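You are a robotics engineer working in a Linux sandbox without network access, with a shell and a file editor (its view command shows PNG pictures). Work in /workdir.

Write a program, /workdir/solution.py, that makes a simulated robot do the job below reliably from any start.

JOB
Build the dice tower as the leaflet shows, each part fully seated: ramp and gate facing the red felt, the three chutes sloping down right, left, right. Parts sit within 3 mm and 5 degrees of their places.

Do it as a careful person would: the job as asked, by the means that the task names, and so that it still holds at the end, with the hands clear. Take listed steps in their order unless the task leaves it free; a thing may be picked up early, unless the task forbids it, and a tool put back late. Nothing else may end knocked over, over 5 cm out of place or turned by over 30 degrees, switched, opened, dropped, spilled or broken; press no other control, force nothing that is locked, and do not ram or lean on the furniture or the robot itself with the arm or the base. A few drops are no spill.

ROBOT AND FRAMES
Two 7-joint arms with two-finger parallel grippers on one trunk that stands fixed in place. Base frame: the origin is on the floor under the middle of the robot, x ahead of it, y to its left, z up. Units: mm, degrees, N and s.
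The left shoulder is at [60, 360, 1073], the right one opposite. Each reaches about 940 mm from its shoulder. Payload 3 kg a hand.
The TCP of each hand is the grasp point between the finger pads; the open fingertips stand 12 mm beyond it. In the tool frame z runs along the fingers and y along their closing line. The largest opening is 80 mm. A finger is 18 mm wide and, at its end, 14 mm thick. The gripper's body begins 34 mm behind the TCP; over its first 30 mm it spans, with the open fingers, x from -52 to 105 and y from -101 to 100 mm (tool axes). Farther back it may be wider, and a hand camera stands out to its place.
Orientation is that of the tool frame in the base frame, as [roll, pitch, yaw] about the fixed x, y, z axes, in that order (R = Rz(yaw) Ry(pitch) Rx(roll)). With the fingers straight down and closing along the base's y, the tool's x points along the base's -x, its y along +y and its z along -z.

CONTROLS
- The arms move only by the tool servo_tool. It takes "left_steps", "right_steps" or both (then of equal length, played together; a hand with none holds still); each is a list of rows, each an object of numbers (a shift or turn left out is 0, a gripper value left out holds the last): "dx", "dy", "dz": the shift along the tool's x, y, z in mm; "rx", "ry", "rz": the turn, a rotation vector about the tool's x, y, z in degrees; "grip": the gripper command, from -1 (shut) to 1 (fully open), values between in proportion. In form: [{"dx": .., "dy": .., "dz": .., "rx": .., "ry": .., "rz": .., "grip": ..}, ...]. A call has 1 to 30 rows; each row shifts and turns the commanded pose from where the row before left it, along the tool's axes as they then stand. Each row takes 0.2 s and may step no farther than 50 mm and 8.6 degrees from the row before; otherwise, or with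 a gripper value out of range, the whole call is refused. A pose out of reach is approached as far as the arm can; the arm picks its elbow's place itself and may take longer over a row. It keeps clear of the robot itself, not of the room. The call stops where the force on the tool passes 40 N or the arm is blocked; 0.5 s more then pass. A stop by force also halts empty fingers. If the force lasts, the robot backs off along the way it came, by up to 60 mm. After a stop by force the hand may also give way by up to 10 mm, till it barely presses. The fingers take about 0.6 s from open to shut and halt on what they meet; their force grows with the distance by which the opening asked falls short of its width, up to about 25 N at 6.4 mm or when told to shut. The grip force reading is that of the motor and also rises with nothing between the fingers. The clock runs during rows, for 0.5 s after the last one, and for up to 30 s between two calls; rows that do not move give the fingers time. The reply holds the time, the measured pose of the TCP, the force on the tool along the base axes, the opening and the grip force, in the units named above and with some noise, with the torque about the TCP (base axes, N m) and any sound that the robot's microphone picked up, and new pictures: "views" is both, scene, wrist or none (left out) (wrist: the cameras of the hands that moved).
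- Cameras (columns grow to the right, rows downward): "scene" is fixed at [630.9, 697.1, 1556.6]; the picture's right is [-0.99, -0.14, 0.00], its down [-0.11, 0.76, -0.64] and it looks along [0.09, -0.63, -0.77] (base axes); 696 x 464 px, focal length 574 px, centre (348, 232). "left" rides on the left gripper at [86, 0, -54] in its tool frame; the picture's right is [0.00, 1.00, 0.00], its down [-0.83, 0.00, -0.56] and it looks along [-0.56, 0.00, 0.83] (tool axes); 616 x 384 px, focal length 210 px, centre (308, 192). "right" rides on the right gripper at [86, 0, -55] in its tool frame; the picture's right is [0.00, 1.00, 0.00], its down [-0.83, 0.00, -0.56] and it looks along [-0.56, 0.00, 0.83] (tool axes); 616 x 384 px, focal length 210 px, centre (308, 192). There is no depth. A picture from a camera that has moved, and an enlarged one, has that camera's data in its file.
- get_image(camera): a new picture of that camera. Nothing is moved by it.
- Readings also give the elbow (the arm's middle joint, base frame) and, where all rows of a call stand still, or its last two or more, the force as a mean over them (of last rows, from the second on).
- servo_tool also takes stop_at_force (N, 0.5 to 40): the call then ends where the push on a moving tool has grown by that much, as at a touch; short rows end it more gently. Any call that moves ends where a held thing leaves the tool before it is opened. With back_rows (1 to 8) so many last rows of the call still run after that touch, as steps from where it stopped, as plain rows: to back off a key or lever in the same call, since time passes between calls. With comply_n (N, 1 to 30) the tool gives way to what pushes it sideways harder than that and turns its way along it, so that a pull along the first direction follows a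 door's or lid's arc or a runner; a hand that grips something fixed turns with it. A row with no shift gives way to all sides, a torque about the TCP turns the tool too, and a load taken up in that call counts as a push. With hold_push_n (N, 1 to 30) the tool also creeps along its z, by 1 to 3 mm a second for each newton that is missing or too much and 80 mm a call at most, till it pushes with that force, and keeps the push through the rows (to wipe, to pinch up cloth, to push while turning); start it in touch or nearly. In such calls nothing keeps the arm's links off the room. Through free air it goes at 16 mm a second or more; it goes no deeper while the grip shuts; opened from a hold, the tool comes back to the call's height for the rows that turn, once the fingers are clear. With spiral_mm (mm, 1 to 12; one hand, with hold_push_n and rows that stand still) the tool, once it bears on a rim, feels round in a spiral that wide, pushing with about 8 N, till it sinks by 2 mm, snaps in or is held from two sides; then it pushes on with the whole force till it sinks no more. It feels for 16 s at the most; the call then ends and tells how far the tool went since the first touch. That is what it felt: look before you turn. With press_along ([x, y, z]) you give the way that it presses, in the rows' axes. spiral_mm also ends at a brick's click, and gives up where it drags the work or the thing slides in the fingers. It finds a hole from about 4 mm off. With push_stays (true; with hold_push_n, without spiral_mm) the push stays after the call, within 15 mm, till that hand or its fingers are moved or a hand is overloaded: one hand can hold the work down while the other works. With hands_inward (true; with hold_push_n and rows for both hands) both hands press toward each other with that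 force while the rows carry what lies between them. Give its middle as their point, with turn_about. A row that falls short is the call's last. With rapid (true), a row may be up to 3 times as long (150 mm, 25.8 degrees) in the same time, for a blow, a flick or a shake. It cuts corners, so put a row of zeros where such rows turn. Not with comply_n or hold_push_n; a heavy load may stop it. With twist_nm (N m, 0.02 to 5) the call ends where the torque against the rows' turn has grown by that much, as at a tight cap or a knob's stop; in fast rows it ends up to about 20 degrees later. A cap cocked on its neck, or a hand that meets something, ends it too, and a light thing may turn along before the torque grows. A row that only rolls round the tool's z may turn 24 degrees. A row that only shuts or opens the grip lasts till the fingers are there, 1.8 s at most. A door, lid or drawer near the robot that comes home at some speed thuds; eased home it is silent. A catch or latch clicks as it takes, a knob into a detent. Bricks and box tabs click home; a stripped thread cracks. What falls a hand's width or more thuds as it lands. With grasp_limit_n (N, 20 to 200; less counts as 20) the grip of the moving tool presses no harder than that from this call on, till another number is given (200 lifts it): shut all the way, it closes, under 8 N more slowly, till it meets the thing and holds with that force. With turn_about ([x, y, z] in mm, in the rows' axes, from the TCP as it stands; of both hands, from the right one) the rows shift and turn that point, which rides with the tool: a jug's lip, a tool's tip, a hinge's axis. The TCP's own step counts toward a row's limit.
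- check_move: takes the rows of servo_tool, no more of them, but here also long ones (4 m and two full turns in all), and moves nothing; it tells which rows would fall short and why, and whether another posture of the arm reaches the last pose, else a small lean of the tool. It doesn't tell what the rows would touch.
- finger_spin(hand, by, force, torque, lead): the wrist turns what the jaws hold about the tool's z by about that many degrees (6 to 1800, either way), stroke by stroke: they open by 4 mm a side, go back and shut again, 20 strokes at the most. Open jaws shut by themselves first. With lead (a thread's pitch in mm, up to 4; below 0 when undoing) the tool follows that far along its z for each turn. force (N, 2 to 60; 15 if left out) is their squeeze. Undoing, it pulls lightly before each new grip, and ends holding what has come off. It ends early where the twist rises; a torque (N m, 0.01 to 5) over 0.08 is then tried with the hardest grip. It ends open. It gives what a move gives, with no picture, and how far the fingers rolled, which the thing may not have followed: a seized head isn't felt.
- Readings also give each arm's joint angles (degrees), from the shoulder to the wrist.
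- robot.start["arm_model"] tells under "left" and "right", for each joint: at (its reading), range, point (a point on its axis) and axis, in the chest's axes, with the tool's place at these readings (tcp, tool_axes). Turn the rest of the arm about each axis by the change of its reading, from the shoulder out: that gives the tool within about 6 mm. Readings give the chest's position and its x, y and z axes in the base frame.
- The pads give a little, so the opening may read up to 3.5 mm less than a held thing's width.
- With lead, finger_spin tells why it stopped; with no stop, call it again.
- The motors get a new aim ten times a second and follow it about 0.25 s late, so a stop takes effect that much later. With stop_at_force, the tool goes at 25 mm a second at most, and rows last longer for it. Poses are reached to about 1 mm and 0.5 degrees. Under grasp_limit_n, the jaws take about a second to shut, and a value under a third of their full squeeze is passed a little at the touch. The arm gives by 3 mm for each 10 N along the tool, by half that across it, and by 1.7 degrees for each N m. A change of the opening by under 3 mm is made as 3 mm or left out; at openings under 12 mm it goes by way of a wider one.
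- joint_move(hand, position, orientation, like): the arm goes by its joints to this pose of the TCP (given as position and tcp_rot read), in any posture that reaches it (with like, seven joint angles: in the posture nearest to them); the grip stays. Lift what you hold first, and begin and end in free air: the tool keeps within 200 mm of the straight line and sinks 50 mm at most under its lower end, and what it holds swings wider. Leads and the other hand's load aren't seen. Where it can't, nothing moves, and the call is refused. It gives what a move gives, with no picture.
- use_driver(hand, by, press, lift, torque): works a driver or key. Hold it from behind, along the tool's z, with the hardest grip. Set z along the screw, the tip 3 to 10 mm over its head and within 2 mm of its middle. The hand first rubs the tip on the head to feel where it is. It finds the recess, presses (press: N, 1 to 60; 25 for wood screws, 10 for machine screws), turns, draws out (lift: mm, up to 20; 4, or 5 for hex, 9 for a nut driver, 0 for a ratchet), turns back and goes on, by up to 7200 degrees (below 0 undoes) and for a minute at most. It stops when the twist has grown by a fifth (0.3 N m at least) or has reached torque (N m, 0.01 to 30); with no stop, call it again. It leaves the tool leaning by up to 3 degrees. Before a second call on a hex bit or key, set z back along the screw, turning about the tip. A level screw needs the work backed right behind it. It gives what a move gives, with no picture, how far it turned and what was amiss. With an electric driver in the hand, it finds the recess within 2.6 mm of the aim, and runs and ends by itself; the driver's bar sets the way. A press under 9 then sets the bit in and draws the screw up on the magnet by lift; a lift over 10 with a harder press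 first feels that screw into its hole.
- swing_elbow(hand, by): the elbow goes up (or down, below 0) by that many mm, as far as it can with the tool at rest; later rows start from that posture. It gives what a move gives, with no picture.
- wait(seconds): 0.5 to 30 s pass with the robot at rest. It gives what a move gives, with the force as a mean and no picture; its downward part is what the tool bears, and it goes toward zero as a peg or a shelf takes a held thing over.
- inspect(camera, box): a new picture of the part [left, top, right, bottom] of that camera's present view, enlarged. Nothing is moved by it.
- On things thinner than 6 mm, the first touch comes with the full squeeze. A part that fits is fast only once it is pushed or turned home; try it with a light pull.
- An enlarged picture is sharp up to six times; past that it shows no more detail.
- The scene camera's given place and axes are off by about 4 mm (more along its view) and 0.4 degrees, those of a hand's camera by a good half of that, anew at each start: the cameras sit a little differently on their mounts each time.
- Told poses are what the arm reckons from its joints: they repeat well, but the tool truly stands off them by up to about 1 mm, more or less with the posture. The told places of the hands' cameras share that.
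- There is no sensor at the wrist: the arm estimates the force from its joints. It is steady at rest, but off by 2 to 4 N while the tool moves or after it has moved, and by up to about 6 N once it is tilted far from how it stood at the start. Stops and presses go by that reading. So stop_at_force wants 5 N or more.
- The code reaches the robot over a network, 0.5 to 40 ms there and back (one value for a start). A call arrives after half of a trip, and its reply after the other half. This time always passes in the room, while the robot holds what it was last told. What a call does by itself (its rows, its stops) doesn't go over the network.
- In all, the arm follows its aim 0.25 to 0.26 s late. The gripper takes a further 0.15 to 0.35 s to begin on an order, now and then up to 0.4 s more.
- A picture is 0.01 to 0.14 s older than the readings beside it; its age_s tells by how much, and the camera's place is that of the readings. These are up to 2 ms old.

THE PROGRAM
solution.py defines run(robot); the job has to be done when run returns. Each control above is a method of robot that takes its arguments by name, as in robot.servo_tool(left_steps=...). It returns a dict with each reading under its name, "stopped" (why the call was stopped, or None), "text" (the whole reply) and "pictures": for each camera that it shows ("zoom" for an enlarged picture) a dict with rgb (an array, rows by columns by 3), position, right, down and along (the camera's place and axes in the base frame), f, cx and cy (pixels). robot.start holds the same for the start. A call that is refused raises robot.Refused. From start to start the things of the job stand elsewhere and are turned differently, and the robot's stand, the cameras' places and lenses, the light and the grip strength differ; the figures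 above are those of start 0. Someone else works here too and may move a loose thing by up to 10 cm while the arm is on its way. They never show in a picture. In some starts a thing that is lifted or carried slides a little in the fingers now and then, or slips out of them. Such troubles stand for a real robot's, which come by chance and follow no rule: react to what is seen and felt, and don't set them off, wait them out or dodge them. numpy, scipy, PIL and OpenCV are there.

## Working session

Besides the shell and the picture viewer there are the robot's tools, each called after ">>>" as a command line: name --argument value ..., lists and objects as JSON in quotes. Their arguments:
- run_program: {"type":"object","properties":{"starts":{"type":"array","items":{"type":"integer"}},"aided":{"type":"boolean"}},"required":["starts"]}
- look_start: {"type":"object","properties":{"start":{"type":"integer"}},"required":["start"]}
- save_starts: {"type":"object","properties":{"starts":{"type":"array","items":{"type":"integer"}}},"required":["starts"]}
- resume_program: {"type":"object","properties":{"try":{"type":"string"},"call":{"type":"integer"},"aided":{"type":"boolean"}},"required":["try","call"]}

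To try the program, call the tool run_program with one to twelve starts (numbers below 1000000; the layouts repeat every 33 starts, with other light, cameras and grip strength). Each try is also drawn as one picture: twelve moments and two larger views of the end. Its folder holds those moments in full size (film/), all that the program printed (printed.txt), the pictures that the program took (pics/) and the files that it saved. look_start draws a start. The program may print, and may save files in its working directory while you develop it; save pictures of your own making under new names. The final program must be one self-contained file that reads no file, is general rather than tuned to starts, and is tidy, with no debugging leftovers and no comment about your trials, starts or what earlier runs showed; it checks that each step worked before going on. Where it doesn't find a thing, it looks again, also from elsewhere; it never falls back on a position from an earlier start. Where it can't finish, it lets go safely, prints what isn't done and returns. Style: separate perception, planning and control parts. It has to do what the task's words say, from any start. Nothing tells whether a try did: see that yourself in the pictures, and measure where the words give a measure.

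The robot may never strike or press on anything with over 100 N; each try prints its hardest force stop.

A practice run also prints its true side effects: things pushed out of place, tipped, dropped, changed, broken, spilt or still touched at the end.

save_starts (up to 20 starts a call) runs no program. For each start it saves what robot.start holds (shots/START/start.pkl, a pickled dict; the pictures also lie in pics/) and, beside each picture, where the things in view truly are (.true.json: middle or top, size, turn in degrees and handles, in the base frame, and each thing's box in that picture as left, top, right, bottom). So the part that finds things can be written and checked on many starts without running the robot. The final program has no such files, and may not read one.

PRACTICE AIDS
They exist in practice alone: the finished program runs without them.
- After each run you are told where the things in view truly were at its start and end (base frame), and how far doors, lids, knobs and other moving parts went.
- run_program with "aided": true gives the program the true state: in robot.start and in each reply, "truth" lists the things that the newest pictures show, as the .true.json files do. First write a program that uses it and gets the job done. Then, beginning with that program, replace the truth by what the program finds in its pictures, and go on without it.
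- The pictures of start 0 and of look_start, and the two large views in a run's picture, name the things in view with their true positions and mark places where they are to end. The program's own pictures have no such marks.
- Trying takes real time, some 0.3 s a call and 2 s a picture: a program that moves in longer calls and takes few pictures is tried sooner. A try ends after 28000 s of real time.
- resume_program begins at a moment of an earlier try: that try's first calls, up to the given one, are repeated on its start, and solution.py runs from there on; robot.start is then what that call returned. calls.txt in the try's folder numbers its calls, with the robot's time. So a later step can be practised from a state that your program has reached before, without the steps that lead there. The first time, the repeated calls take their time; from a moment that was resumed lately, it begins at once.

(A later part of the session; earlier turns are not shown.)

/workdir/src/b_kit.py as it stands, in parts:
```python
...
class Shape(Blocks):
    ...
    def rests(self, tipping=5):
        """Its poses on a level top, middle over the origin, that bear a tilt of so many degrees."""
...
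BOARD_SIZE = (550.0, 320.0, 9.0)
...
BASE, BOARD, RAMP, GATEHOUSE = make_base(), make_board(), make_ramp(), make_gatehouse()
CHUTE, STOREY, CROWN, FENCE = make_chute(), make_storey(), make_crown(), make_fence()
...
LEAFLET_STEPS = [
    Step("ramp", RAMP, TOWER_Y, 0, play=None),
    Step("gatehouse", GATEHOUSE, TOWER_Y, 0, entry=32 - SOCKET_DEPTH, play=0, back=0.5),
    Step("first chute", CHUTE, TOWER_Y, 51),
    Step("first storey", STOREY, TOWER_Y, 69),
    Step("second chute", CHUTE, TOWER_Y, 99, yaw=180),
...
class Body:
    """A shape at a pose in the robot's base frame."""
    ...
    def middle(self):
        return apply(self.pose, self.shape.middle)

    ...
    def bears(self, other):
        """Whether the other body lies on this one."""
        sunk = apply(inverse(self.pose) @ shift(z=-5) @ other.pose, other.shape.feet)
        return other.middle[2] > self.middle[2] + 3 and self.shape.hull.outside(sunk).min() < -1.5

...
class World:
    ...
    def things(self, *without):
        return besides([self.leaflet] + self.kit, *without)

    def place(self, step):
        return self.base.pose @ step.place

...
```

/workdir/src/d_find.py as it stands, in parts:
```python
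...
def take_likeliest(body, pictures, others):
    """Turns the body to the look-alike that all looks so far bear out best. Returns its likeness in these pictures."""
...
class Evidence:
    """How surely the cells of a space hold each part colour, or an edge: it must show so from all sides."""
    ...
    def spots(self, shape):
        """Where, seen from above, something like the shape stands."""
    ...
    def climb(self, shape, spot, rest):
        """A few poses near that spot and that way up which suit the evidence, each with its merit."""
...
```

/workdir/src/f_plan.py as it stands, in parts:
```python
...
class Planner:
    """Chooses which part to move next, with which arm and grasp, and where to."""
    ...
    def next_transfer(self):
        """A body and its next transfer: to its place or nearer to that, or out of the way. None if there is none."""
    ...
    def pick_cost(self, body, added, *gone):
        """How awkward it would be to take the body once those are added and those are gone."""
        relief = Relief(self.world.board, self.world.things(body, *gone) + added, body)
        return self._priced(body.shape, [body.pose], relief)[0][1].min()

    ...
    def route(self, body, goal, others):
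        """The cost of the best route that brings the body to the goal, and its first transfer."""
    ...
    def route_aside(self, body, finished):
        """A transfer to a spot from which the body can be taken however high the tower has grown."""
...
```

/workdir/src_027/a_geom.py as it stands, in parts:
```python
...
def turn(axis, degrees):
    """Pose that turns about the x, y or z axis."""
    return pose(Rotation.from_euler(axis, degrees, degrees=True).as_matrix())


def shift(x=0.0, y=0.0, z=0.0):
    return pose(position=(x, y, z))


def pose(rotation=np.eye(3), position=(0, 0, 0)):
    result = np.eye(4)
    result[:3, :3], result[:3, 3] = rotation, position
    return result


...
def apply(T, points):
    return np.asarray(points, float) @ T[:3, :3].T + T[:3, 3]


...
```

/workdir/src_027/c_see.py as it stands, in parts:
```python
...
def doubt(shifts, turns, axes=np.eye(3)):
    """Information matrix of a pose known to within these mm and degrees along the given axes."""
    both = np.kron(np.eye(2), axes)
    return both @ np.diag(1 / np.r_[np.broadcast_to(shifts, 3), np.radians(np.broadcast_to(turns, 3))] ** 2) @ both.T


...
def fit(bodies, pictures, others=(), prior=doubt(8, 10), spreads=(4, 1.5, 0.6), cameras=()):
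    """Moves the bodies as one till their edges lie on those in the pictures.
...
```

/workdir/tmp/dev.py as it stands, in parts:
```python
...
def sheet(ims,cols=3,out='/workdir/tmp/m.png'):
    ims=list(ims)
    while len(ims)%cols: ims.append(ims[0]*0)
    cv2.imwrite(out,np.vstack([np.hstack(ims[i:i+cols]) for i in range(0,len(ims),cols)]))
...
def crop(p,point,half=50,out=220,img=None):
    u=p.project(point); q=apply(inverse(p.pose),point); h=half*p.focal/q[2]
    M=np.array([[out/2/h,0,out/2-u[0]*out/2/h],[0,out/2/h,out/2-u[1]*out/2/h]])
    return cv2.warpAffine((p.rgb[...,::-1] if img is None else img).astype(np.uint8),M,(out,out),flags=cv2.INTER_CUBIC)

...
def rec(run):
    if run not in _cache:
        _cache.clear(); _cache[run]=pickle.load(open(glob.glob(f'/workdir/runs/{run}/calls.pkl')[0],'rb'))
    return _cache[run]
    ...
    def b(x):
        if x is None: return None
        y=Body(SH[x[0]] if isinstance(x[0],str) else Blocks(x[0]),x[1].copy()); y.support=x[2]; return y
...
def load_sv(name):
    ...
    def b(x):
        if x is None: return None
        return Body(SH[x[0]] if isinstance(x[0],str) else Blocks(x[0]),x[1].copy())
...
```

>>> run_program --starts '[112,117,119,120,121,122,125,126,127,128,129,131]' --aided true

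```text
start 112: the program ran to its end; ended at 492 s after 272 calls; force stops 0; side effects: none; picture: runs/031_start112/film.png
truly, at the start (base frame, mm): dice tower base middle [702.0, 66.0, 760.0], turned -92.0 degrees; dice ramp middle [570.0, 185.0, 765.0], turned -101.0 degrees; gatehouse middle [765.0, -169.0, 777.0], turned 19.0 degrees; dice chute middle [690.0, 161.0, 761.0], turned -94.0 degrees; tower storey middle [806.0, 173.0, 767.0], turned -85.0 degrees; dice chute middle [667.0, -179.0, 761.0], turned 144.0 degrees; tower storey middle [825.0, 275.0, 767.0], turned -10.0 degrees; dice chute middle [604.0, -46.0, 761.0], turned 4.0 degrees; tower crown middle [698.0, -22.0, 762.0], turned 6.0 degrees; dice fence middle [701.0, 313.0, 763.0], turned -61.0 degrees; dice tower work board middle [705.0, 66.0, 744.0], turned -92.0 degrees
truly, at the end (base frame, mm): dice tower base middle [702.0, 66.0, 760.0], turned -92.0 degrees; dice ramp middle [635.0, 143.0, 765.0], turned -86.0 degrees; gatehouse middle [765.0, -169.0, 777.0], turned 19.0 degrees; dice chute middle [691.0, 161.0, 761.0], turned -93.0 degrees; tower storey middle [806.0, 173.0, 767.0], turned -85.0 degrees; dice chute middle [667.0, -179.0, 761.0], turned 144.0 degrees; tower storey middle [825.0, 275.0, 767.0], turned -10.0 degrees; dice chute middle [604.0, -46.0, 761.0], turned 4.0 degrees; tower crown middle [698.0, -22.0, 762.0], turned 6.0 degrees; dice fence middle [701.0, 313.0, 763.0], turned -61.0 degrees
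Looking again: injected drop
Looking again: no ramp in sight and in reach
Looking again: no ramp in sight and in reach
Looking again: no ramp in sight and in reach
Looking again: no ramp in sight and in reach
Looking again: no ramp in sight and in reach
Not done: ramp, gatehouse, first chute, first storey, second chute, second storey, third chute, crown, fence

start 117: the program ran to its end; ended at 742 s after 435 calls; force stops 0; side effects: none; picture: runs/031_start117/film.png
truly, at the start (base frame, mm): dice tower base middle [712.0, 80.0, 760.0], turned -90.0 degrees; dice ramp middle [546.0, 182.0, 763.0], turned 55.0 degrees; gatehouse middle [813.0, -35.0, 777.0], turned -96.0 degrees; dice chute middle [715.0, 190.0, 761.0], turned -95.0 degrees; tower storey middle [813.0, 190.0, 767.0], turned -83.0 degrees; dice chute middle [721.0, -212.0, 758.0], turned -179.0 degrees; tower storey middle [589.0, 316.0, 767.0], turned -100.0 degrees; dice chute middle [584.0, -85.0, 761.0], turned 163.0 degrees; tower crown middle [699.0, -129.0, 762.0], turned -84.0 degrees; dice fence middle [757.0, 313.0, 763.0], turned -20.0 degrees; dice tower work board middle [715.0, 80.0, 744.0], turned -90.0 degrees
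truly, at the end (base frame, mm): dice tower base middle [712.0, 80.0, 760.0], turned -90.0 degrees; dice ramp middle [759.0, 80.0, 770.0], turned -90.0 degrees; gatehouse middle [760.0, 80.0, 782.0], turned -90.0 degrees; dice chute middle [760.0, 80.0, 817.0], turned -90.0 degrees; tower storey middle [760.0, 79.0, 841.0], turned -90.0 degrees; dice chute middle [759.0, 80.0, 913.0], turned -90.0 degrees; tower storey middle [760.0, 80.0, 889.0], turned 90.0 degrees; dice chute middle [760.0, 79.0, 865.0], turned 90.0 degrees; tower crown middle [760.0, 80.0, 932.0], turned -1.0 degrees; dice fence middle [639.0, 80.0, 768.0], turned -90.0 degrees
Looking again: injected drop
Looking again: injected drop
Looking again: injected drop

start 119: the program ran to its end; ended at 1218 s after 702 calls; force stops 0; side effects: none; picture: runs/031_start119/film.png
truly, at the start (base frame, mm): dice tower base middle [723.0, 71.0, 760.0], turned -90.0 degrees; dice ramp middle [594.0, 119.0, 765.0], turned -152.0 degrees; gatehouse middle [813.0, -140.0, 777.0], turned 108.0 degrees; dice chute middle [718.0, 192.0, 761.0], turned -52.0 degrees; tower storey middle [841.0, 278.0, 767.0], turned -115.0 degrees; dice chute middle [671.0, -181.0, 761.0], turned 113.0 degrees; tower storey middle [570.0, 274.0, 767.0], turned -124.0 degrees; dice chute middle [564.0, -120.0, 761.0], turned 37.0 degrees; tower crown middle [731.0, -34.0, 762.0], turned 18.0 degrees; dice fence middle [832.0, 340.0, 763.0], turned 173.0 degrees; dice tower work board middle [725.0, 71.0, 744.0], turned -90.0 degrees
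truly, at the end (base frame, mm): dice tower base middle [723.0, 71.0, 760.0], turned -90.0 degrees; dice ramp middle [770.0, 70.0, 770.0], turned -90.0 degrees; gatehouse middle [771.0, 71.0, 782.0], turned -90.0 degrees; dice chute middle [770.0, 70.0, 913.0], turned -90.0 degrees; tower storey middle [771.0, 71.0, 889.0], turned 0.0 degrees; dice chute middle [771.0, 71.0, 865.0], turned 90.0 degrees; tower storey middle [771.0, 70.0, 841.0], turned 90.0 degrees; dice chute middle [771.0, 71.0, 817.0], turned -90.0 degrees; tower crown middle [770.0, 70.0, 932.0], turned -90.0 degrees; dice fence middle [651.0, 70.0, 768.0], turned -90.0 degrees
Looking again: injected drop
Looking again: injected drop
Looking again: the chute has been moved
Looking again: the crown has been moved
Looking again: the gatehouse is not where it should be
Looking again: the gatehouse is not where it should be
Looking again: the gatehouse is not where it should be
Looking again: the gatehouse is not where it should be
Looking again: injected drop

start 120: the program ran to its end; ended at 934 s after 523 calls; force stops 0; side effects: none; picture: runs/031_start120/film.png
truly, at the start (base frame, mm): dice tower base middle [721.0, 79.0, 760.0], turned -85.0 degrees; dice ramp middle [542.0, 208.0, 763.0], turned -16.0 degrees; gatehouse middle [700.0, -137.0, 777.0], turned -43.0 degrees; dice chute middle [714.0, 189.0, 761.0], turned -90.0 degrees; tower storey middle [588.0, 20.0, 767.0], turned -168.0 degrees; dice chute middle [799.0, -137.0, 761.0], turned 146.0 degrees; tower storey middle [871.0, 299.0, 766.0], turned 73.0 degrees; dice chute middle [605.0, -120.0, 761.0], turned -175.0 degrees; tower crown middle [734.0, -35.0, 762.0], turned -80.0 degrees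; dice fence middle [691.0, 278.0, 763.0], turned -123.0 degrees; dice tower work board middle [724.0, 79.0, 744.0], turned -85.0 degrees
truly, at the end (base frame, mm): dice tower base middle [721.0, 79.0, 760.0], turned -85.0 degrees; dice ramp middle [768.0, 83.0, 770.0], turned -85.0 degrees; gatehouse middle [769.0, 83.0, 782.0], turned -85.0 degrees; dice chute middle [769.0, 83.0, 817.0], turned -85.0 degrees; tower storey middle [769.0, 83.0, 841.0], turned -85.0 degrees; dice chute middle [769.0, 83.0, 865.0], turned 95.0 degrees; tower storey middle [769.0, 83.0, 889.0], turned 5.0 degrees; dice chute middle [769.0, 83.0, 913.0], turned -85.0 degrees; tower crown middle [769.0, 83.0, 932.0], turned -175.0 degrees; dice fence middle [649.0, 72.0, 768.0], turned -85.0 degrees
Looking again: injected drop
Looking again: a part slipped out of the fingers
Looking again: a part slipped out of the fingers
Looking again: injected drop
Looking again: the chute has been moved

start 121: the program ran to its end; ended at 716 s after 432 calls; force stops 0; side effects: none; picture: runs/031_start121/film.png
truly, at the start (base frame, mm): dice tower base middle [712.0, 80.0, 760.0], turned -90.0 degrees; dice ramp middle [597.0, 199.0, 765.0], turned 9.0 degrees; gatehouse middle [760.0, -215.0, 774.0], turned -24.0 degrees; dice chute middle [684.0, 208.0, 761.0], turned -179.0 degrees; tower storey middle [842.0, 286.0, 767.0], turned -10.0 degrees; dice chute middle [715.0, -130.0, 761.0], turned -86.0 degrees; tower storey middle [719.0, 316.0, 767.0], turned 115.0 degrees; dice chute middle [567.0, -11.0, 761.0], turned -34.0 degrees; tower crown middle [690.0, -19.0, 762.0], turned 22.0 degrees; dice fence middle [641.0, 340.0, 763.0], turned -26.0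 degrees; dice tower work board middle [715.0, 80.0, 744.0], turned -90.0 degrees
truly, at the end (base frame, mm): dice tower base middle [713.0, 81.0, 760.0], turned -90.0 degrees; dice ramp middle [761.0, 81.0, 770.0], turned -90.0 degrees; gatehouse middle [760.0, 81.0, 782.0], turned -91.0 degrees; dice chute middle [760.0, 81.0, 817.0], turned -91.0 degrees; tower storey middle [760.0, 81.0, 889.0], turned -1.0 degrees; dice chute middle [760.0, 81.0, 913.0], turned -91.0 degrees; tower storey middle [760.0, 81.0, 841.0], turned -91.0 degrees; dice chute middle [760.0, 81.0, 865.0], turned 89.0 degrees; tower crown middle [760.0, 81.0, 932.0], turned -1.0 degrees; dice fence middle [640.0, 81.0, 768.0], turned -90.0 degrees
Looking again: injected drop
Looking again: injected drop
Looking again: injected drop

start 122: the program ran to its end; ended at 1441 s after 781 calls; force stops 0; side effects: none; picture: runs/031_start122/film.png
truly, at the start (base frame, mm): dice tower base middle [726.0, 66.0, 760.0], turned -89.0 degrees; dice ramp middle [614.0, 225.0, 765.0], turned 176.0 degrees; gatehouse middle [719.0, -105.0, 777.0], turned -98.0 degrees; dice chute middle [726.0, 176.0, 761.0], turned -94.0 degrees; tower storey middle [723.0, 253.0, 767.0], turned -173.0 degrees; dice chute middle [704.0, -204.0, 761.0], turned 3.0 degrees; tower storey middle [825.0, 306.0, 767.0], turned 39.0 degrees; dice chute middle [618.0, -78.0, 761.0], turned 27.0 degrees; tower crown middle [822.0, -160.0, 762.0], turned 101.0 degrees; dice fence middle [544.0, 100.0, 749.0], turned 55.0 degrees; dice tower work board middle [728.0, 66.0, 744.0], turned -89.0 degrees
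truly, at the end (base frame, mm): dice tower base middle [726.0, 66.0, 760.0], turned -89.0 degrees; dice ramp middle [773.0, 67.0, 770.0], turned -89.0 degrees; gatehouse middle [773.0, 67.0, 782.0], turned -89.0 degrees; dice chute middle [772.0, 67.0, 913.0], turned -89.0 degrees; tower storey middle [772.0, 67.0, 889.0], turned 91.0 degrees; dice chute middle [772.0, 67.0, 865.0], turned 91.0 degrees; tower storey middle [773.0, 67.0, 841.0], turned 1.0 degrees; dice chute middle [773.0, 67.0, 817.0], turned -89.0 degrees; tower crown middle [772.0, 67.0, 932.0], turned 91.0 degrees; dice fence middle [653.0, 65.0, 768.0], turned -89.0 degrees
Looking again: a part slipped out of the fingers
Looking again: a part slipped out of the fingers
Looking again: a part slipped out of the fingers
Looking again: injected drop
Looking again: injected drop
Looking again: a part slipped out of the fingers
Looking again: injected drop
Looking again: the chute is not where it should be
Looking again: the chute is not where it should be
Looking again: the held chute can't be made out

start 125: the program ran to its end; ended at 839 s after 481 calls; force stops 0; side effects: none; picture: runs/031_start125/film.png
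truly, at the start (base frame, mm): dice tower base middle [712.0, 130.0, 760.0], turned -90.0 degrees; dice ramp middle [645.0, 318.0, 765.0], turned -27.0 degrees; gatehouse middle [816.0, -123.0, 777.0], turned -107.0 degrees; dice chute middle [743.0, 358.0, 761.0], turned 142.0 degrees; tower storey middle [843.0, 361.0, 767.0], turned -65.0 degrees; dice chute middle [708.0, -72.0, 761.0], turned -83.0 degrees; tower storey middle [560.0, 129.0, 767.0], turned -57.0 degrees; dice chute middle [628.0, 9.0, 761.0], turned -77.0 degrees; tower crown middle [715.0, 15.0, 762.0], turned -85.0 degrees; dice fence middle [542.0, 275.0, 761.0], turned -177.0 degrees; dice tower work board middle [715.0, 130.0, 744.0], turned -90.0 degrees
truly, at the end (base frame, mm): dice tower base middle [713.0, 130.0, 760.0], turned -90.0 degrees; dice ramp middle [760.0, 130.0, 770.0], turned -90.0 degrees; gatehouse middle [760.0, 129.0, 782.0], turned -90.0 degrees; dice chute middle [760.0, 129.0, 817.0], turned -90.0 degrees; tower storey middle [759.0, 130.0, 889.0], turned 90.0 degrees; dice chute middle [759.0, 130.0, 913.0], turned -90.0 degrees; tower storey middle [760.0, 129.0, 841.0], turned -90.0 degrees; dice chute middle [759.0, 130.0, 865.0], turned 90.0 degrees; tower crown middle [759.0, 130.0, 932.0], turned 0.0 degrees; dice fence middle [640.0, 130.0, 768.0], turned -90.0 degrees
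Looking again: injected drop
Looking again: injected drop
Looking again: injected drop

start 126: the program ran to its end; ended at 769 s after 471 calls; force stops 0; side effects: none; picture: runs/031_start126/film.png
truly, at the start (base frame, mm): dice tower base middle [709.0, 91.0, 760.0], turned -93.0 degrees; dice ramp middle [546.0, 257.0, 762.0], turned -24.0 degrees; gatehouse middle [825.0, -142.0, 777.0], turned -156.0 degrees; dice chute middle [700.0, 186.0, 761.0], turned -58.0 degrees; tower storey middle [581.0, 157.0, 767.0], turned -169.0 degrees; dice chute middle [723.0, -142.0, 761.0], turned 17.0 degrees; tower storey middle [874.0, 303.0, 767.0], turned -123.0 degrees; dice chute middle [618.0, -52.0, 761.0], turned 4.0 degrees; tower crown middle [707.0, -24.0, 762.0], turned -88.0 degrees; dice fence middle [608.0, 363.0, 763.0], turned 137.0 degrees; dice tower work board middle [712.0, 90.0, 744.0], turned -93.0 degrees
truly, at the end (base frame, mm): dice tower base middle [709.0, 91.0, 760.0], turned -93.0 degrees; dice ramp middle [756.0, 88.0, 770.0], turned -93.0 degrees; gatehouse middle [757.0, 88.0, 782.0], turned -93.0 degrees; dice chute middle [756.0, 88.0, 817.0], turned -93.0 degrees; tower storey middle [756.0, 88.0, 889.0], turned 87.0 degrees; dice chute middle [756.0, 88.0, 865.0], turned 87.0 degrees; tower storey middle [756.0, 88.0, 841.0], turned 177.0 degrees; dice chute middle [756.0, 88.0, 913.0], turned -93.0 degrees; tower crown middle [756.0, 88.0, 932.0], turned 177.0 degrees; dice fence middle [637.0, 94.0, 768.0], turned 87.0 degrees
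Looking again: injected drop
Looking again: injected drop
Looking again: the crown has been moved
Looking again: injected drop

start 127: the program ran to its end; ended at 743 s after 439 calls; force stops 0; side effects: none; picture: runs/031_start127/film.png
truly, at the start (base frame, mm): dice tower base middle [697.0, 78.0, 760.0], turned -89.0 degrees; dice ramp middle [581.0, 230.0, 765.0], turned 56.0 degrees; gatehouse middle [759.0, -126.0, 777.0], turned -78.0 degrees; dice chute middle [697.0, 188.0, 761.0], turned -94.0 degrees; tower storey middle [795.0, 191.0, 767.0], turned -82.0 degrees; dice chute middle [665.0, -167.0, 761.0], turned 128.0 degrees; tower storey middle [710.0, 299.0, 767.0], turned 170.0 degrees; dice chute middle [588.0, -30.0, 761.0], turned -166.0 degrees; tower crown middle [702.0, -36.0, 762.0], turned -84.0 degrees; dice fence middle [576.0, 304.0, 763.0], turned -39.0 degrees; dice tower work board middle [700.0, 78.0, 744.0], turned -89.0 degrees
truly, at the end (base frame, mm): dice tower base middle [699.0, 78.0, 760.0], turned -89.0 degrees; dice ramp middle [746.0, 80.0, 770.0], turned -89.0 degrees; gatehouse middle [746.0, 79.0, 782.0], turned -89.0 degrees; dice chute middle [746.0, 79.0, 913.0], turned -89.0 degrees; tower storey middle [746.0, 79.0, 841.0], turned -179.0 degrees; dice chute middle [746.0, 79.0, 865.0], turned 91.0 degrees; tower storey middle [746.0, 79.0, 889.0], turned -89.0 degrees; dice chute middle [746.0, 79.0, 817.0], turned -89.0 degrees; tower crown middle [746.0, 79.0, 932.0], turned -89.0 degrees; dice fence middle [626.0, 77.0, 768.0], turned 91.0 degrees
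Looking again: injected drop
Looking again: injected drop
Looking again: injected drop

start 128: the program ran to its end; ended at 799 s after 485 calls; force stops 0; side effects: none; picture: runs/031_start128/film.png
truly, at the start (base frame, mm): dice tower base middle [675.0, 73.0, 760.0], turned -87.0 degrees; dice ramp middle [594.0, 237.0, 765.0], turned -79.0 degrees; gatehouse middle [669.0, -120.0, 777.0], turned 100.0 degrees; dice chute middle [680.0, 230.0, 761.0], turned -52.0 degrees; tower storey middle [814.0, 190.0, 767.0], turned -83.0 degrees; dice chute middle [778.0, -146.0, 761.0], turned -96.0 degrees; tower storey middle [675.0, 364.0, 765.0], turned -4.0 degrees; dice chute middle [567.0, -77.0, 761.0], turned -76.0 degrees; tower crown middle [697.0, -212.0, 759.0], turned -101.0 degrees; dice fence middle [858.0, 322.0, 763.0], turned -131.0 degrees; dice tower work board middle [715.0, 81.0, 744.0], turned -90.0 degrees
truly, at the end (base frame, mm): dice tower base middle [676.0, 73.0, 760.0], turned -87.0 degrees; dice ramp middle [723.0, 75.0, 770.0], turned -87.0 degrees; gatehouse middle [723.0, 75.0, 782.0], turned -87.0 degrees; dice chute middle [705.0, 181.0, 761.0], turned -25.0 degrees; tower storey middle [913.0, 161.0, 759.0], turned -38.0 degrees; dice chute middle [722.0, 74.0, 865.0], turned 93.0 degrees; tower storey middle [722.0, 74.0, 841.0], turned 3.0 degrees; dice chute middle [723.0, 74.0, 817.0], turned -87.0 degrees; tower crown middle [697.0, -212.0, 759.0], turned -101.0 degrees; dice fence middle [858.0, 322.0, 763.0], turned -131.0 degrees
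Looking again: injected drop
Looking again: injected drop
Looking again: no second storey in sight and in reach
Looking again: no second storey in sight and in reach
Looking again: no second storey in sight and in reach
Looking again: no second storey in sight and in reach
Looking again: no second storey in sight and in reach
Not done: second storey, third chute, crown, fence

start 129: the program ran to its end; ended at 1241 s after 672 calls; force stops 0; side effects: none; picture: runs/031_start129/film.png
truly, at the start (base frame, mm): dice tower base middle [716.0, 141.0, 760.0], turned -89.0 degrees; dice ramp middle [572.0, 207.0, 765.0], turned 161.0 degrees; gatehouse middle [818.0, 28.0, 777.0], turned -95.0 degrees; dice chute middle [716.0, 251.0, 761.0], turned -94.0 degrees; tower storey middle [678.0, 336.0, 767.0], turned 161.0 degrees; dice chute middle [783.0, -69.0, 761.0], turned 61.0 degrees; tower storey middle [548.0, 336.0, 766.0], turned -84.0 degrees; dice chute middle [599.0, -53.0, 761.0], turned 76.0 degrees; tower crown middle [700.0, -219.0, 753.0], turned 58.0 degrees; dice fence middle [565.0, 89.0, 763.0], turned -64.0 degrees; dice tower work board middle [718.0, 141.0, 744.0], turned -89.0 degrees
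truly, at the end (base frame, mm): dice tower base middle [715.0, 141.0, 760.0], turned -89.0 degrees; dice ramp middle [763.0, 142.0, 770.0], turned -89.0 degrees; gatehouse middle [763.0, 142.0, 782.0], turned -89.0 degrees; dice chute middle [763.0, 142.0, 817.0], turned -89.0 degrees; tower storey middle [763.0, 142.0, 841.0], turned -89.0 degrees; dice chute middle [764.0, 142.0, 913.0], turned -89.0 degrees; tower storey middle [764.0, 142.0, 889.0], turned 1.0 degrees; dice chute middle [763.0, 142.0, 865.0], turned 91.0 degrees; tower crown middle [764.0, 143.0, 932.0], turned -179.0 degrees; dice fence middle [642.0, 140.0, 768.0], turned 91.0 degrees
Looking again: injected drop
Looking again: injected drop
Looking again: injected drop
Looking again: no fence in sight and in reach
Looking again: no fence in sight and in reach
Looking again: no fence in sight and in reach
Looking again: no fence in sight and in reach

start 131: the program ran to its end; ended at 787 s after 461 calls; force stops 0; side effects: none; picture: runs/031_start131/film.png
truly, at the start (base frame, mm): dice tower base middle [731.0, 72.0, 760.0], turned -88.0 degrees; dice ramp middle [663.0, 156.0, 765.0], turned 135.0 degrees; gatehouse middle [776.0, -233.0, 773.0], turned 65.0 degrees; dice chute middle [761.0, 182.0, 761.0], turned -93.0 degrees; tower storey middle [859.0, 185.0, 767.0], turned -81.0 degrees; dice chute middle [772.0, -138.0, 761.0], turned -84.0 degrees; tower storey middle [719.0, 336.0, 767.0], turned 25.0 degrees; dice chute middle [678.0, -25.0, 761.0], turned 43.0 degrees; tower crown middle [769.0, -43.0, 762.0], turned -83.0 degrees; dice fence middle [644.0, 303.0, 763.0], turned -38.0 degrees; dice tower work board middle [765.0, 72.0,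 744.0], turned -88.0 degrees
truly, at the end (base frame, mm): dice tower base middle [731.0, 72.0, 760.0], turned -88.0 degrees; dice ramp middle [778.0, 74.0, 770.0], turned -88.0 degrees; gatehouse middle [778.0, 74.0, 782.0], turned -88.0 degrees; dice chute middle [779.0, 74.0, 817.0], turned -88.0 degrees; tower storey middle [779.0, 74.0, 841.0], turned -178.0 degrees; dice chute middle [778.0, 74.0, 913.0], turned -87.0 degrees; tower storey middle [778.0, 74.0, 889.0], turned 93.0 degrees; dice chute middle [778.0, 74.0, 865.0], turned 93.0 degrees; tower crown middle [778.0, 74.0, 932.0], turned -177.0 degrees; dice fence middle [658.0, 69.0, 768.0], turned 92.0 degrees
Looking again: injected drop
Looking again: injected drop
Looking again: a part slipped out of the fingers
Looking again: injected drop
```

```bash
cd /workdir/runs; for r in 031_start112 031_start128 031_start129; do echo == $r; grep -v "^    #" $r/log.txt | awk '/^DROP/{n=NR} {a[NR]=$0} END{for(i=n;i<=NR;i++) print a[i]}' | grep -E "DROP|TROUBLE|found (ramp|storey|fence)|stock|aside|final|check_move" | cut -c1-140 | head -22; done; cd ../tmp; python mksv3.py 031_start112 031_start128 031_start129 031_start119 031_start122 | cut -c1-150
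```

```text
== 031_start112
DROP ramp 0.39 [637. 140. 851.]
TROUBLE injected drop
 found fence [701.8 311.9 763.3 y118.8 l1.8] [0.76 0.65]
 found ramp [635.5 142.5 765.4 y-86.1 l0.6] [0.8 0.52 0.46 0.55]
 found storey [805.7 172.3 766.0 y95.9 l2.2] [0.65]
 found storey [825.3 273.9 765.9 y79.4 l0.7] [0.63]
stock 0 9 [702.5 65.2 760.4 y-91.6 l0.2]
TROUBLE no ramp in sight and in reach
 found fence [701.7 311.9 762.9 y119.0 l1.7] [0.74 0.64]
 found ramp [635.2 142.4 765.3 y-86.3 l0.9] [0.79 0.53 0.48 0.55]
 found storey [805.7 172.3 765.4 y95.3 l1.5] [0.64]
 found storey [825.4 273.7 765.9 y79.6 l0.6] [0.63]
stock 0 9 [702.3 65.1 760.3 y-91.7 l0.1]
TROUBLE no ramp in sight and in reach
 found fence [701.6 312.0 763.0 y119.3 l1.8] [0.76 0.65]
 found ramp [635.4 142.3 765.2 y-86.1 l0.7] [0.8 0.54 0.49 0.57]
 found storey [806.0 172.3 765.5 y95.4 l1.3] [0.63]
 found storey [825.6 273.7 765.3 y79.6 l1.4] [0.63]
stock 0 9 [702.3 65.0 760.4 y-91.6 l0.1]
TROUBLE no ramp in sight and in reach
 found fence [701.6 312.0 763.2 y119.1 l1.5] [0.77 0.66]
 found ramp [635.4 142.3 765.6 y-86.1 l0.8] [0.8 0.52 0.47 0.53]
== 031_start128
DROP second chute 0.66 [707. 132. 903.]
TROUBLE injected drop
 found fence [858.0 322.0 763.1 y-131.1 l0.4] [0.79 0.67]
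stock 4 4 [675.5 72.4 760.2 y-87.4 l0.4]
SECOND CHUTE chute [777.7 -146.0 760.7 y-95.6 l0.4] right final [0.0 0.0 16.5] lean 0 0 yaw 174 3
TROUBLE no second storey in sight and in reach
 found fence [858.3 321.9 763.1 y48.9 l0.4] [0.77 0.66]
 found storey [917.1 160.7 757.1 y141.8 l0.2] [0.42]
stock 5 4 [675.7 72.6 760.2 y-87.4 l0.3]
TROUBLE no second storey in sight and in reach
 found fence [858.3 322.2 763.1 y-130.9 l0.6] [0.78 0.66]
stock 5 3 [675.7 72.5 760.2 y-87.4 l0.2]
TROUBLE no second storey in sight and in reach
 found fence [858.2 321.9 762.9 y-130.9 l0.3] [0.76 0.67]
stock 5 3 [675.6 72.4 760.2 y-87.5 l0.3]
TROUBLE no second storey in sight and in reach
 found fence [858.5 321.9 762.9 y49.0 l0.6] [0.77 0.66]
 found storey [981.1 496.8 770.2 y-71.9 l23.1] [0.45]
stock 5 4 [675.8 72.4 760.1 y-87.4 l0.3]
TROUBLE no second storey in sight and in reach
== 031_start129
DROP fence 0.88 [633. 132. 838.]
TROUBLE injected drop
 found fence [646.0 139.2 759.0 y-10.7 l91.6] [0.75 0.66]
stock 8 1 [716.0 140.7 760.7 y-88.8 l0.3]
TROUBLE no fence in sight and in reach
 found fence [645.7 139.6 758.8 y-10.6 l91.3] [0.74 0.65]
stock 8 1 [715.8 141.0 760.7 y-88.8 l0.3]
TROUBLE no fence in sight and in reach
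 found fence [646.0 139.2 758.7 y-10.3 l91.0] [0.75 0.66]
stock 8 1 [715.9 140.8 760.6 y-88.7 l0.2]
TROUBLE no fence in sight and in reach
 found fence [646.0 139.4 759.0 y-10.2 l91.8] [0.76 0.66]
stock 8 1 [715.7 140.9 760.8 y-88.8 l0.2]
TROUBLE no fence in sight and in reach
 found fence [645.8 139.5 759.0 y-11.0 l90.8] [0.75 0.66]
stock 8 1 [716.1 140.9 760.7 y-88.9 l0.3]
FENCE fence [645.8 139.5 759.0 y-11.0 l90.8] right aside [0.0 -10.63 13.22] lean 52 53 yaw -100 150
FENCE fence [598.3 -98.1 752.1 y-119.8 l91.8] left aside [0.0 -12.0 15.85] lean 1 2 yaw -30 -60
FENCE fence [663.5 -66.6 753.7 y-149.6 l89.9] right final [0.0 -11.67 31.48] lean 25 65 yaw 120 -179
stock 9 0 [715.7 140.7 760.5 y-88.9 l0.4]
031_start112 1 7 0 [(' crown', [698.0, -22.0, 762.0], 0)]
031_start112 2 13 0 [(' crown', [698.0, -22.0, 762.0], 0)]
031_start112 3 13 0 [(' crown', [698.0, -22.0, 762.0], 0)]
031_start112 4 13 0 [(' crown', [698.0, -22.0, 762.0], 0)]
031_start112 5 13 0 [(' crown', [698.0, -22.0, 762.0], 0)]
031_start128 1 7 3 []
031_start128 2 7 4 []
031_start128 3 13 5 []
031_start128 4 13 5 []
031_start128 5 13 5 []
031_start128 6 13 5 []
031_start129 1 7 3 []
031_start129 2 7 6 [(' chute', [702.0, 94.0, 775.0], 22)]
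031_start129 3 7 8 [(' fence', [645.0, 140.0, 758.0], 90)]
031_start129 4 13 8 [(' fence', [645.0, 140.0, 758.0], 90)]
031_start129 5 13 8 [(' fence', [645.0, 140.0, 758.0], 90)]
031_start129 6 13 8 [(' fence', [645.0, 140.0, 758.0], 90)]
031_start129 7 13 8 [(' fence', [645.0, 140.0, 758.0], 90)]
031_start119 1 7 0 [('e ramp', [713.0, 72.0, 778.0], 26)]
031_start119 2 7 1 [('ehouse', [712.0, 134.0, 789.0], 52)]
031_start119 3 7 1 [('ehouse', [712.0, 134.0, 789.0], 52)]
031_start119 4 7 1 [('ehouse', [712.0, 134.0, 789.0], 52)]
031_start119 5 7 1 [('ehouse', [712.0, 134.0, 789.0], 52)]
031_start119 6 7 1 [('ehouse', [712.0, 134.0, 789.0], 52)]
031_start119 7 7 1 [('ehouse', [712.0, 134.0, 789.0], 52)]
031_start119 8 7 1 [('ehouse', [712.0, 134.0, 789.0], 52)]
031_start119 9 7 5 []
031_start122 1 7 0 []
031_start122 2 7 1 []
031_start122 3 7 2 []
031_start122 4 7 2 []
031_start122 5 7 4 []
031_start122 6 7 4 []
031_start122 7 7 6 [(' chute', [710.0, 111.0, 779.0], 55)]
031_start122 8 7 6 [(' chute', [710.0, 111.0, 779.0], 55)]
031_start122 9 7 6 [(' chute', [710.0, 111.0, 779.0], 55)]
031_start122 10 7 6 []
```

```bash
cd /workdir/tmp; python - <<'EOF'
from dev import *
ims=[]
for n,pt,h in (('031_start112_1',(635,143,765),90),('031_start128_2',(913,161,759),90),('031_start119_2',(712,134,789),90),('031_start129_3',(645,140,758),70)):
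    w,P,t=load_sv('../sv2/'+n)
    ims+=[crop(p,np.array(pt,float),h,210) for p in P]
sheet(ims,7)
EOF
grep -v "^    #" ../runs/031_start119/log.txt | grep -B7 "TROUBLE the gatehouse is not" | grep -E "GATE|part|TROUBLE|found gate" | cut -c1-150; grep -v "^    #" ../runs/031_start128/log.txt | grep -E "DROP|found storey|stock" | cut -c1-150 | head
```

```text
GATEHOUSE gatehouse [711.6 131.5 780.9 y-6.0 l84.2] left final [0.0 -3.03 34.75] lean 24 60 yaw -98 180
  part 0.19 [-0.53 0.68 -0.92 -1.66 -0.05 0.13]
TROUBLE the gatehouse is not where it should be
 found gatehouse [711.5 131.1 783.0 y-6.8 l77.0] [0.55 0.54 0.54 0.54]
GATEHOUSE gatehouse [711.5 131.1 783.0 y-6.8 l77.0] left final [0.0 -13.2 45.29] lean 57 20 yaw 83 0
  part 0.22 [-0.34 0.11 -0.54 -0.7 -0.67 0.29]
TROUBLE the gatehouse is not where it should be
GATEHOUSE gatehouse [711.4 133.0 781.9 y-7.1 l74.1] left final [0.0 -3.03 34.75] lean 14 60 yaw -97 180
  part 0.2 [-0.36 0.52 0.12 -0.13 0.0 0.34]
TROUBLE the gatehouse is not where it should be
GATEHOUSE gatehouse [711.4 133.2 781.6 y-6.8 l71.7] left aside [0.0 -13.75 45.03] lean 42 30 yaw 83 -120
  part 0.32 [-0.43 -1.47 0.7 0.9 0.13 0.39]
TROUBLE the gatehouse is not where it should be
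 found storey [813.9 189.9 766.0 y96.8 l1.5] [0.62]
 found storey [674.6 364.2 764.7 y86.4 l16.6] [0.48]
stock 0 9 [675.2 72.8 760.2 y-87.4 l0.1]
DROP first storey 0.60 [761. 125. 880.]
 found storey [674.5 364.9 764.4 y-93.2 l16.5] [0.47]
stock 3 5 [675.7 72.4 760.4 y-87.4 l0.3]
DROP second chute 0.66 [707. 132. 903.]
stock 4 4 [675.5 72.4 760.2 y-87.4 l0.4]
 found storey [917.1 160.7 757.1 y141.8 l0.2] [0.42]
stock 5 4 [675.7 72.6 760.2 y-87.4 l0.3]
```

View /workdir/tmp/m.png

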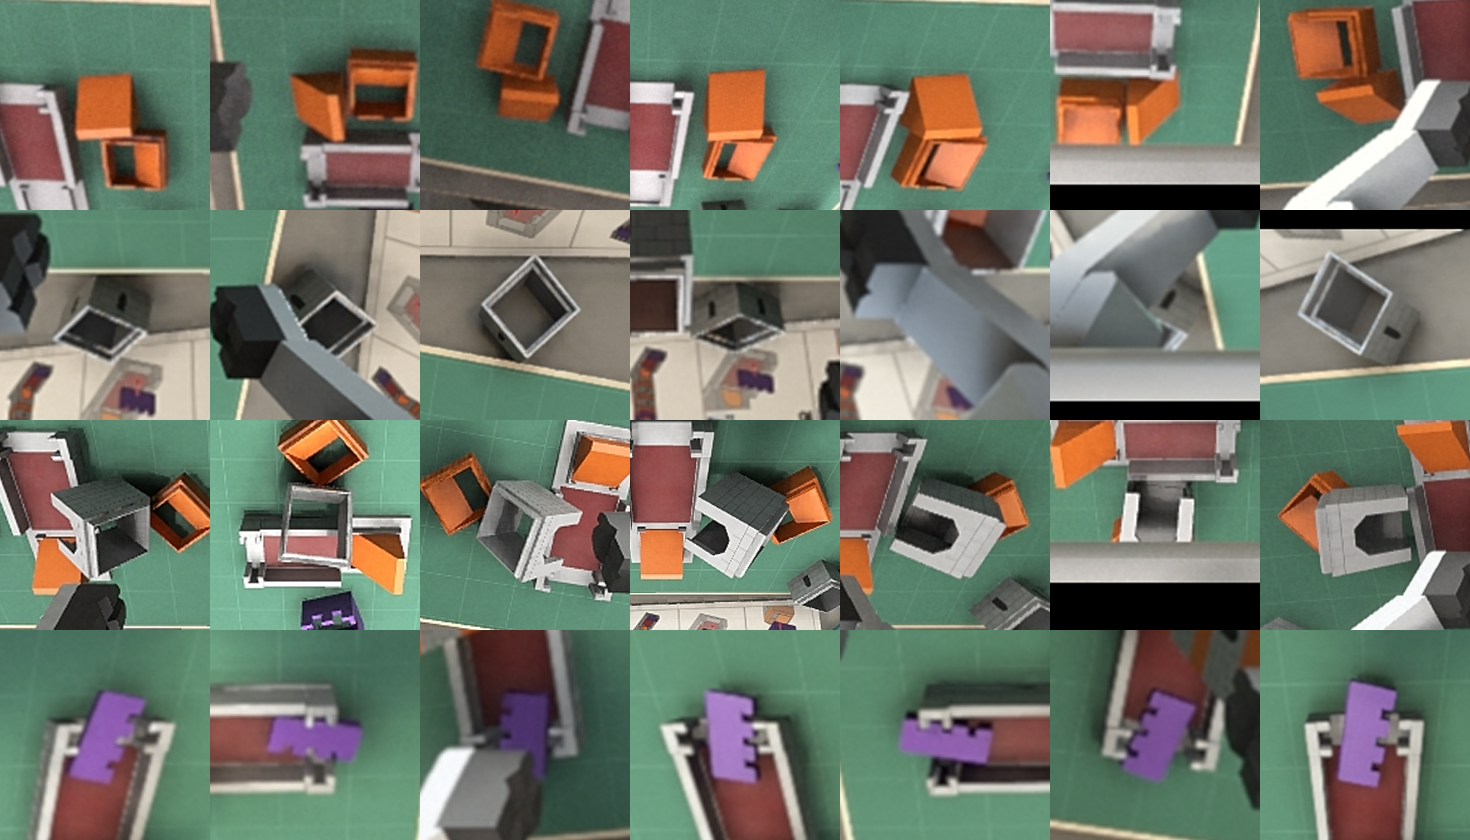

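```bash
cd /workdir/tmp; cat > v12.py <<'EOF'
from dev import *
from f_plan import *
st=rec('031_start112')[0]
w,P,t=load_sv('../sv2/031_start112_1')
print([(b.shape.name,b.middle.round().tolist()) for b in w.loose])
pl=Planner(st,w)
ramp=[b for b in w.loose if b.shape is RAMP][0]; ch=min([b for b in w.loose if b.shape is CHUTE],key=lambda b:np.linalg.norm(b.middle-ramp.middle))
goal=w.place(LEAFLET_STEPS[0])
print('ramp',pl.pick_cost(ramp,[]),pl.pick_cost(ramp,[],ch),'chute',pl.pick_cost(ch,[]),pl.pick_cost(ch,[],ramp))
print(pl.route(ramp,goal,w.things(ramp))[0],pl.route(ramp,goal,w.things(ramp,ch))[0],ramp.bears(ch),ch.bears(ramp))
fin=[Body(s.shape,w.place(s)) for s in LEAFLET_STEPS[:-1]]
print(pl.route_aside(ch,fin),pl.next_transfer())
EOF
python v12.py
```

```text
[('fence', [702.0, 312.0, 763.0]), ('ramp', [636.0, 143.0, 765.0]), ('chute', [667.0, -179.0, 762.0]), ('crown', [698.0, -23.0, 762.0]), ('chute', [604.0, -47.0, 762.0]), ('gatehouse', [764.0, -169.0, 777.0]), ('storey', [806.0, 172.0, 766.0]), ('chute', [691.0, 160.0, 762.0]), ('storey', [825.0, 274.0, 766.0])]
ramp inf inf chute 0.1830494954440156 0.1830494954440156
inf inf False False
<f_plan.Transfer object at 0x7f78f70299b0> None
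```

```bash
cd /workdir/tmp; cat > v11.py <<'EOF'
from dev import *
from f_plan import *
st=rec('031_start128')[0]
for n in range(1,6):
    w,P,t=load_sv(f'../sv2/031_start128_{n}')
    x=[x for x in t if 'storey' in x['name'] and abs(x['centre'][0]-913)<30][0]; c=np.array(x['centre'])
    if n==1: print(x)
    ev=Evidence(P,w,w.board.middle,np.abs(w.board.pose[:2,:3])@BOARD_SIZE/2+120,w.board.top+90)
    sp=ev.spots(STOREY); sp=sp[np.linalg.norm(sp-c[:2],axis=1)<40]
    print(n,len(P),sp.round().tolist(),[[ (round(float(m),2),apply(p,STOREY.middle).round().tolist()) for m,p in ev.climb(STOREY,c[:2],r)][0] for r in STOREY.rests()])
    for yaw in (x['yaw'],-x['yaw']):
      for flip in (0,180):
        b=Body(STOREY,shift(*c)@turn('z',yaw)@turn('x',flip)@shift(*-STOREY.middle)); print('  fit',yaw,flip,round(fit([b],P,w.tower,doubt(5,8),(3.5,1.5)),2),round(take_likeliest(b,P,w.tower),2),b.middle.round(),end='')
    print()
    if n==3:
        w.loose=[b for b in w.loose if b.shape is not STOREY]
        b=Body(STOREY,shift(*c)@turn('z',x['yaw'])@turn('x',180)@shift(*-STOREY.middle)); w.loose.append(b)
        pl=Planner(st,w); print('pick',pl.pick_cost(b,[]),pl.next_transfer())
EOF
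python v11.py
```

```text
{'name': 'tower storey', 'centre': [913.0, 161.0, 759.0], 'size': [56.0, 56.0, 36.0], 'yaw': -38.0, 'tilt': 178, 'foot_top_z': [740.0, 779.0]}
1 7 [[918.0, 165.0]] [(0.25, [893.0, 177.0, 775.0]), (0.32, [914.0, 164.0, 758.0]), (0.29, [913.0, 162.0, 759.0])]
  fit -38.0 0 0.37 0.35 [914. 160. 760.]  fit -38.0 180 0.53 0.43 [914. 161. 757.]  fit 38.0 0 0.36 0.36 [912. 161. 760.]  fit 38.0 180 0.52 0.43 [914. 161. 758.]
2 7 [[918.0, 165.0]] [(0.26, [891.0, 177.0, 776.0]), (0.31, [917.0, 163.0, 758.0]), (0.27, [915.0, 164.0, 759.0])]
  fit -38.0 0 0.4 0.36 [915. 160. 759.]  fit -38.0 180 0.51 0.42 [914. 161. 757.]  fit 38.0 0 0.41 0.37 [914. 160. 759.]  fit 38.0 180 0.52 0.42 [914. 161. 757.]
3 13 [[918.0, 165.0]] [(0.17, [907.0, 153.0, 768.0]), (0.35, [915.0, 160.0, 758.0]), (0.32, [916.0, 161.0, 760.0])]
  fit -38.0 0 0.37 0.41 [916. 161. 758.]  fit -38.0 180 0.48 0.47 [914. 161. 758.]  fit 38.0 0 0.37 0.41 [916. 161. 757.]  fit 38.0 180 0.49 0.48 [914. 161. 758.]
pick inf None
4 13 [[918.0, 165.0]] [(0.16, [913.0, 160.0, 768.0]), (0.33, [917.0, 162.0, 758.0]), (0.3, [916.0, 161.0, 758.0])]
  fit -38.0 0 0.35 0.37 [913. 160. 761.]  fit -38.0 180 0.49 0.44 [914. 161. 758.]  fit 38.0 0 0.36 0.37 [914. 160. 760.]  fit 38.0 180 0.49 0.44 [914. 161. 758.]
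5 13 [[912.0, 159.0]] [(0.15, [920.0, 170.0, 768.0]), (0.34, [916.0, 162.0, 758.0]), (0.32, [912.0, 160.0, 761.0])]
  fit -38.0 0 0.36 0.38 [913. 160. 760.]  fit -38.0 180 0.5 0.45 [914. 161. 758.]  fit 38.0 0 0.35 0.37 [915. 161. 759.]  fit 38.0 180 0.49 0.44 [914. 161. 758.]
```

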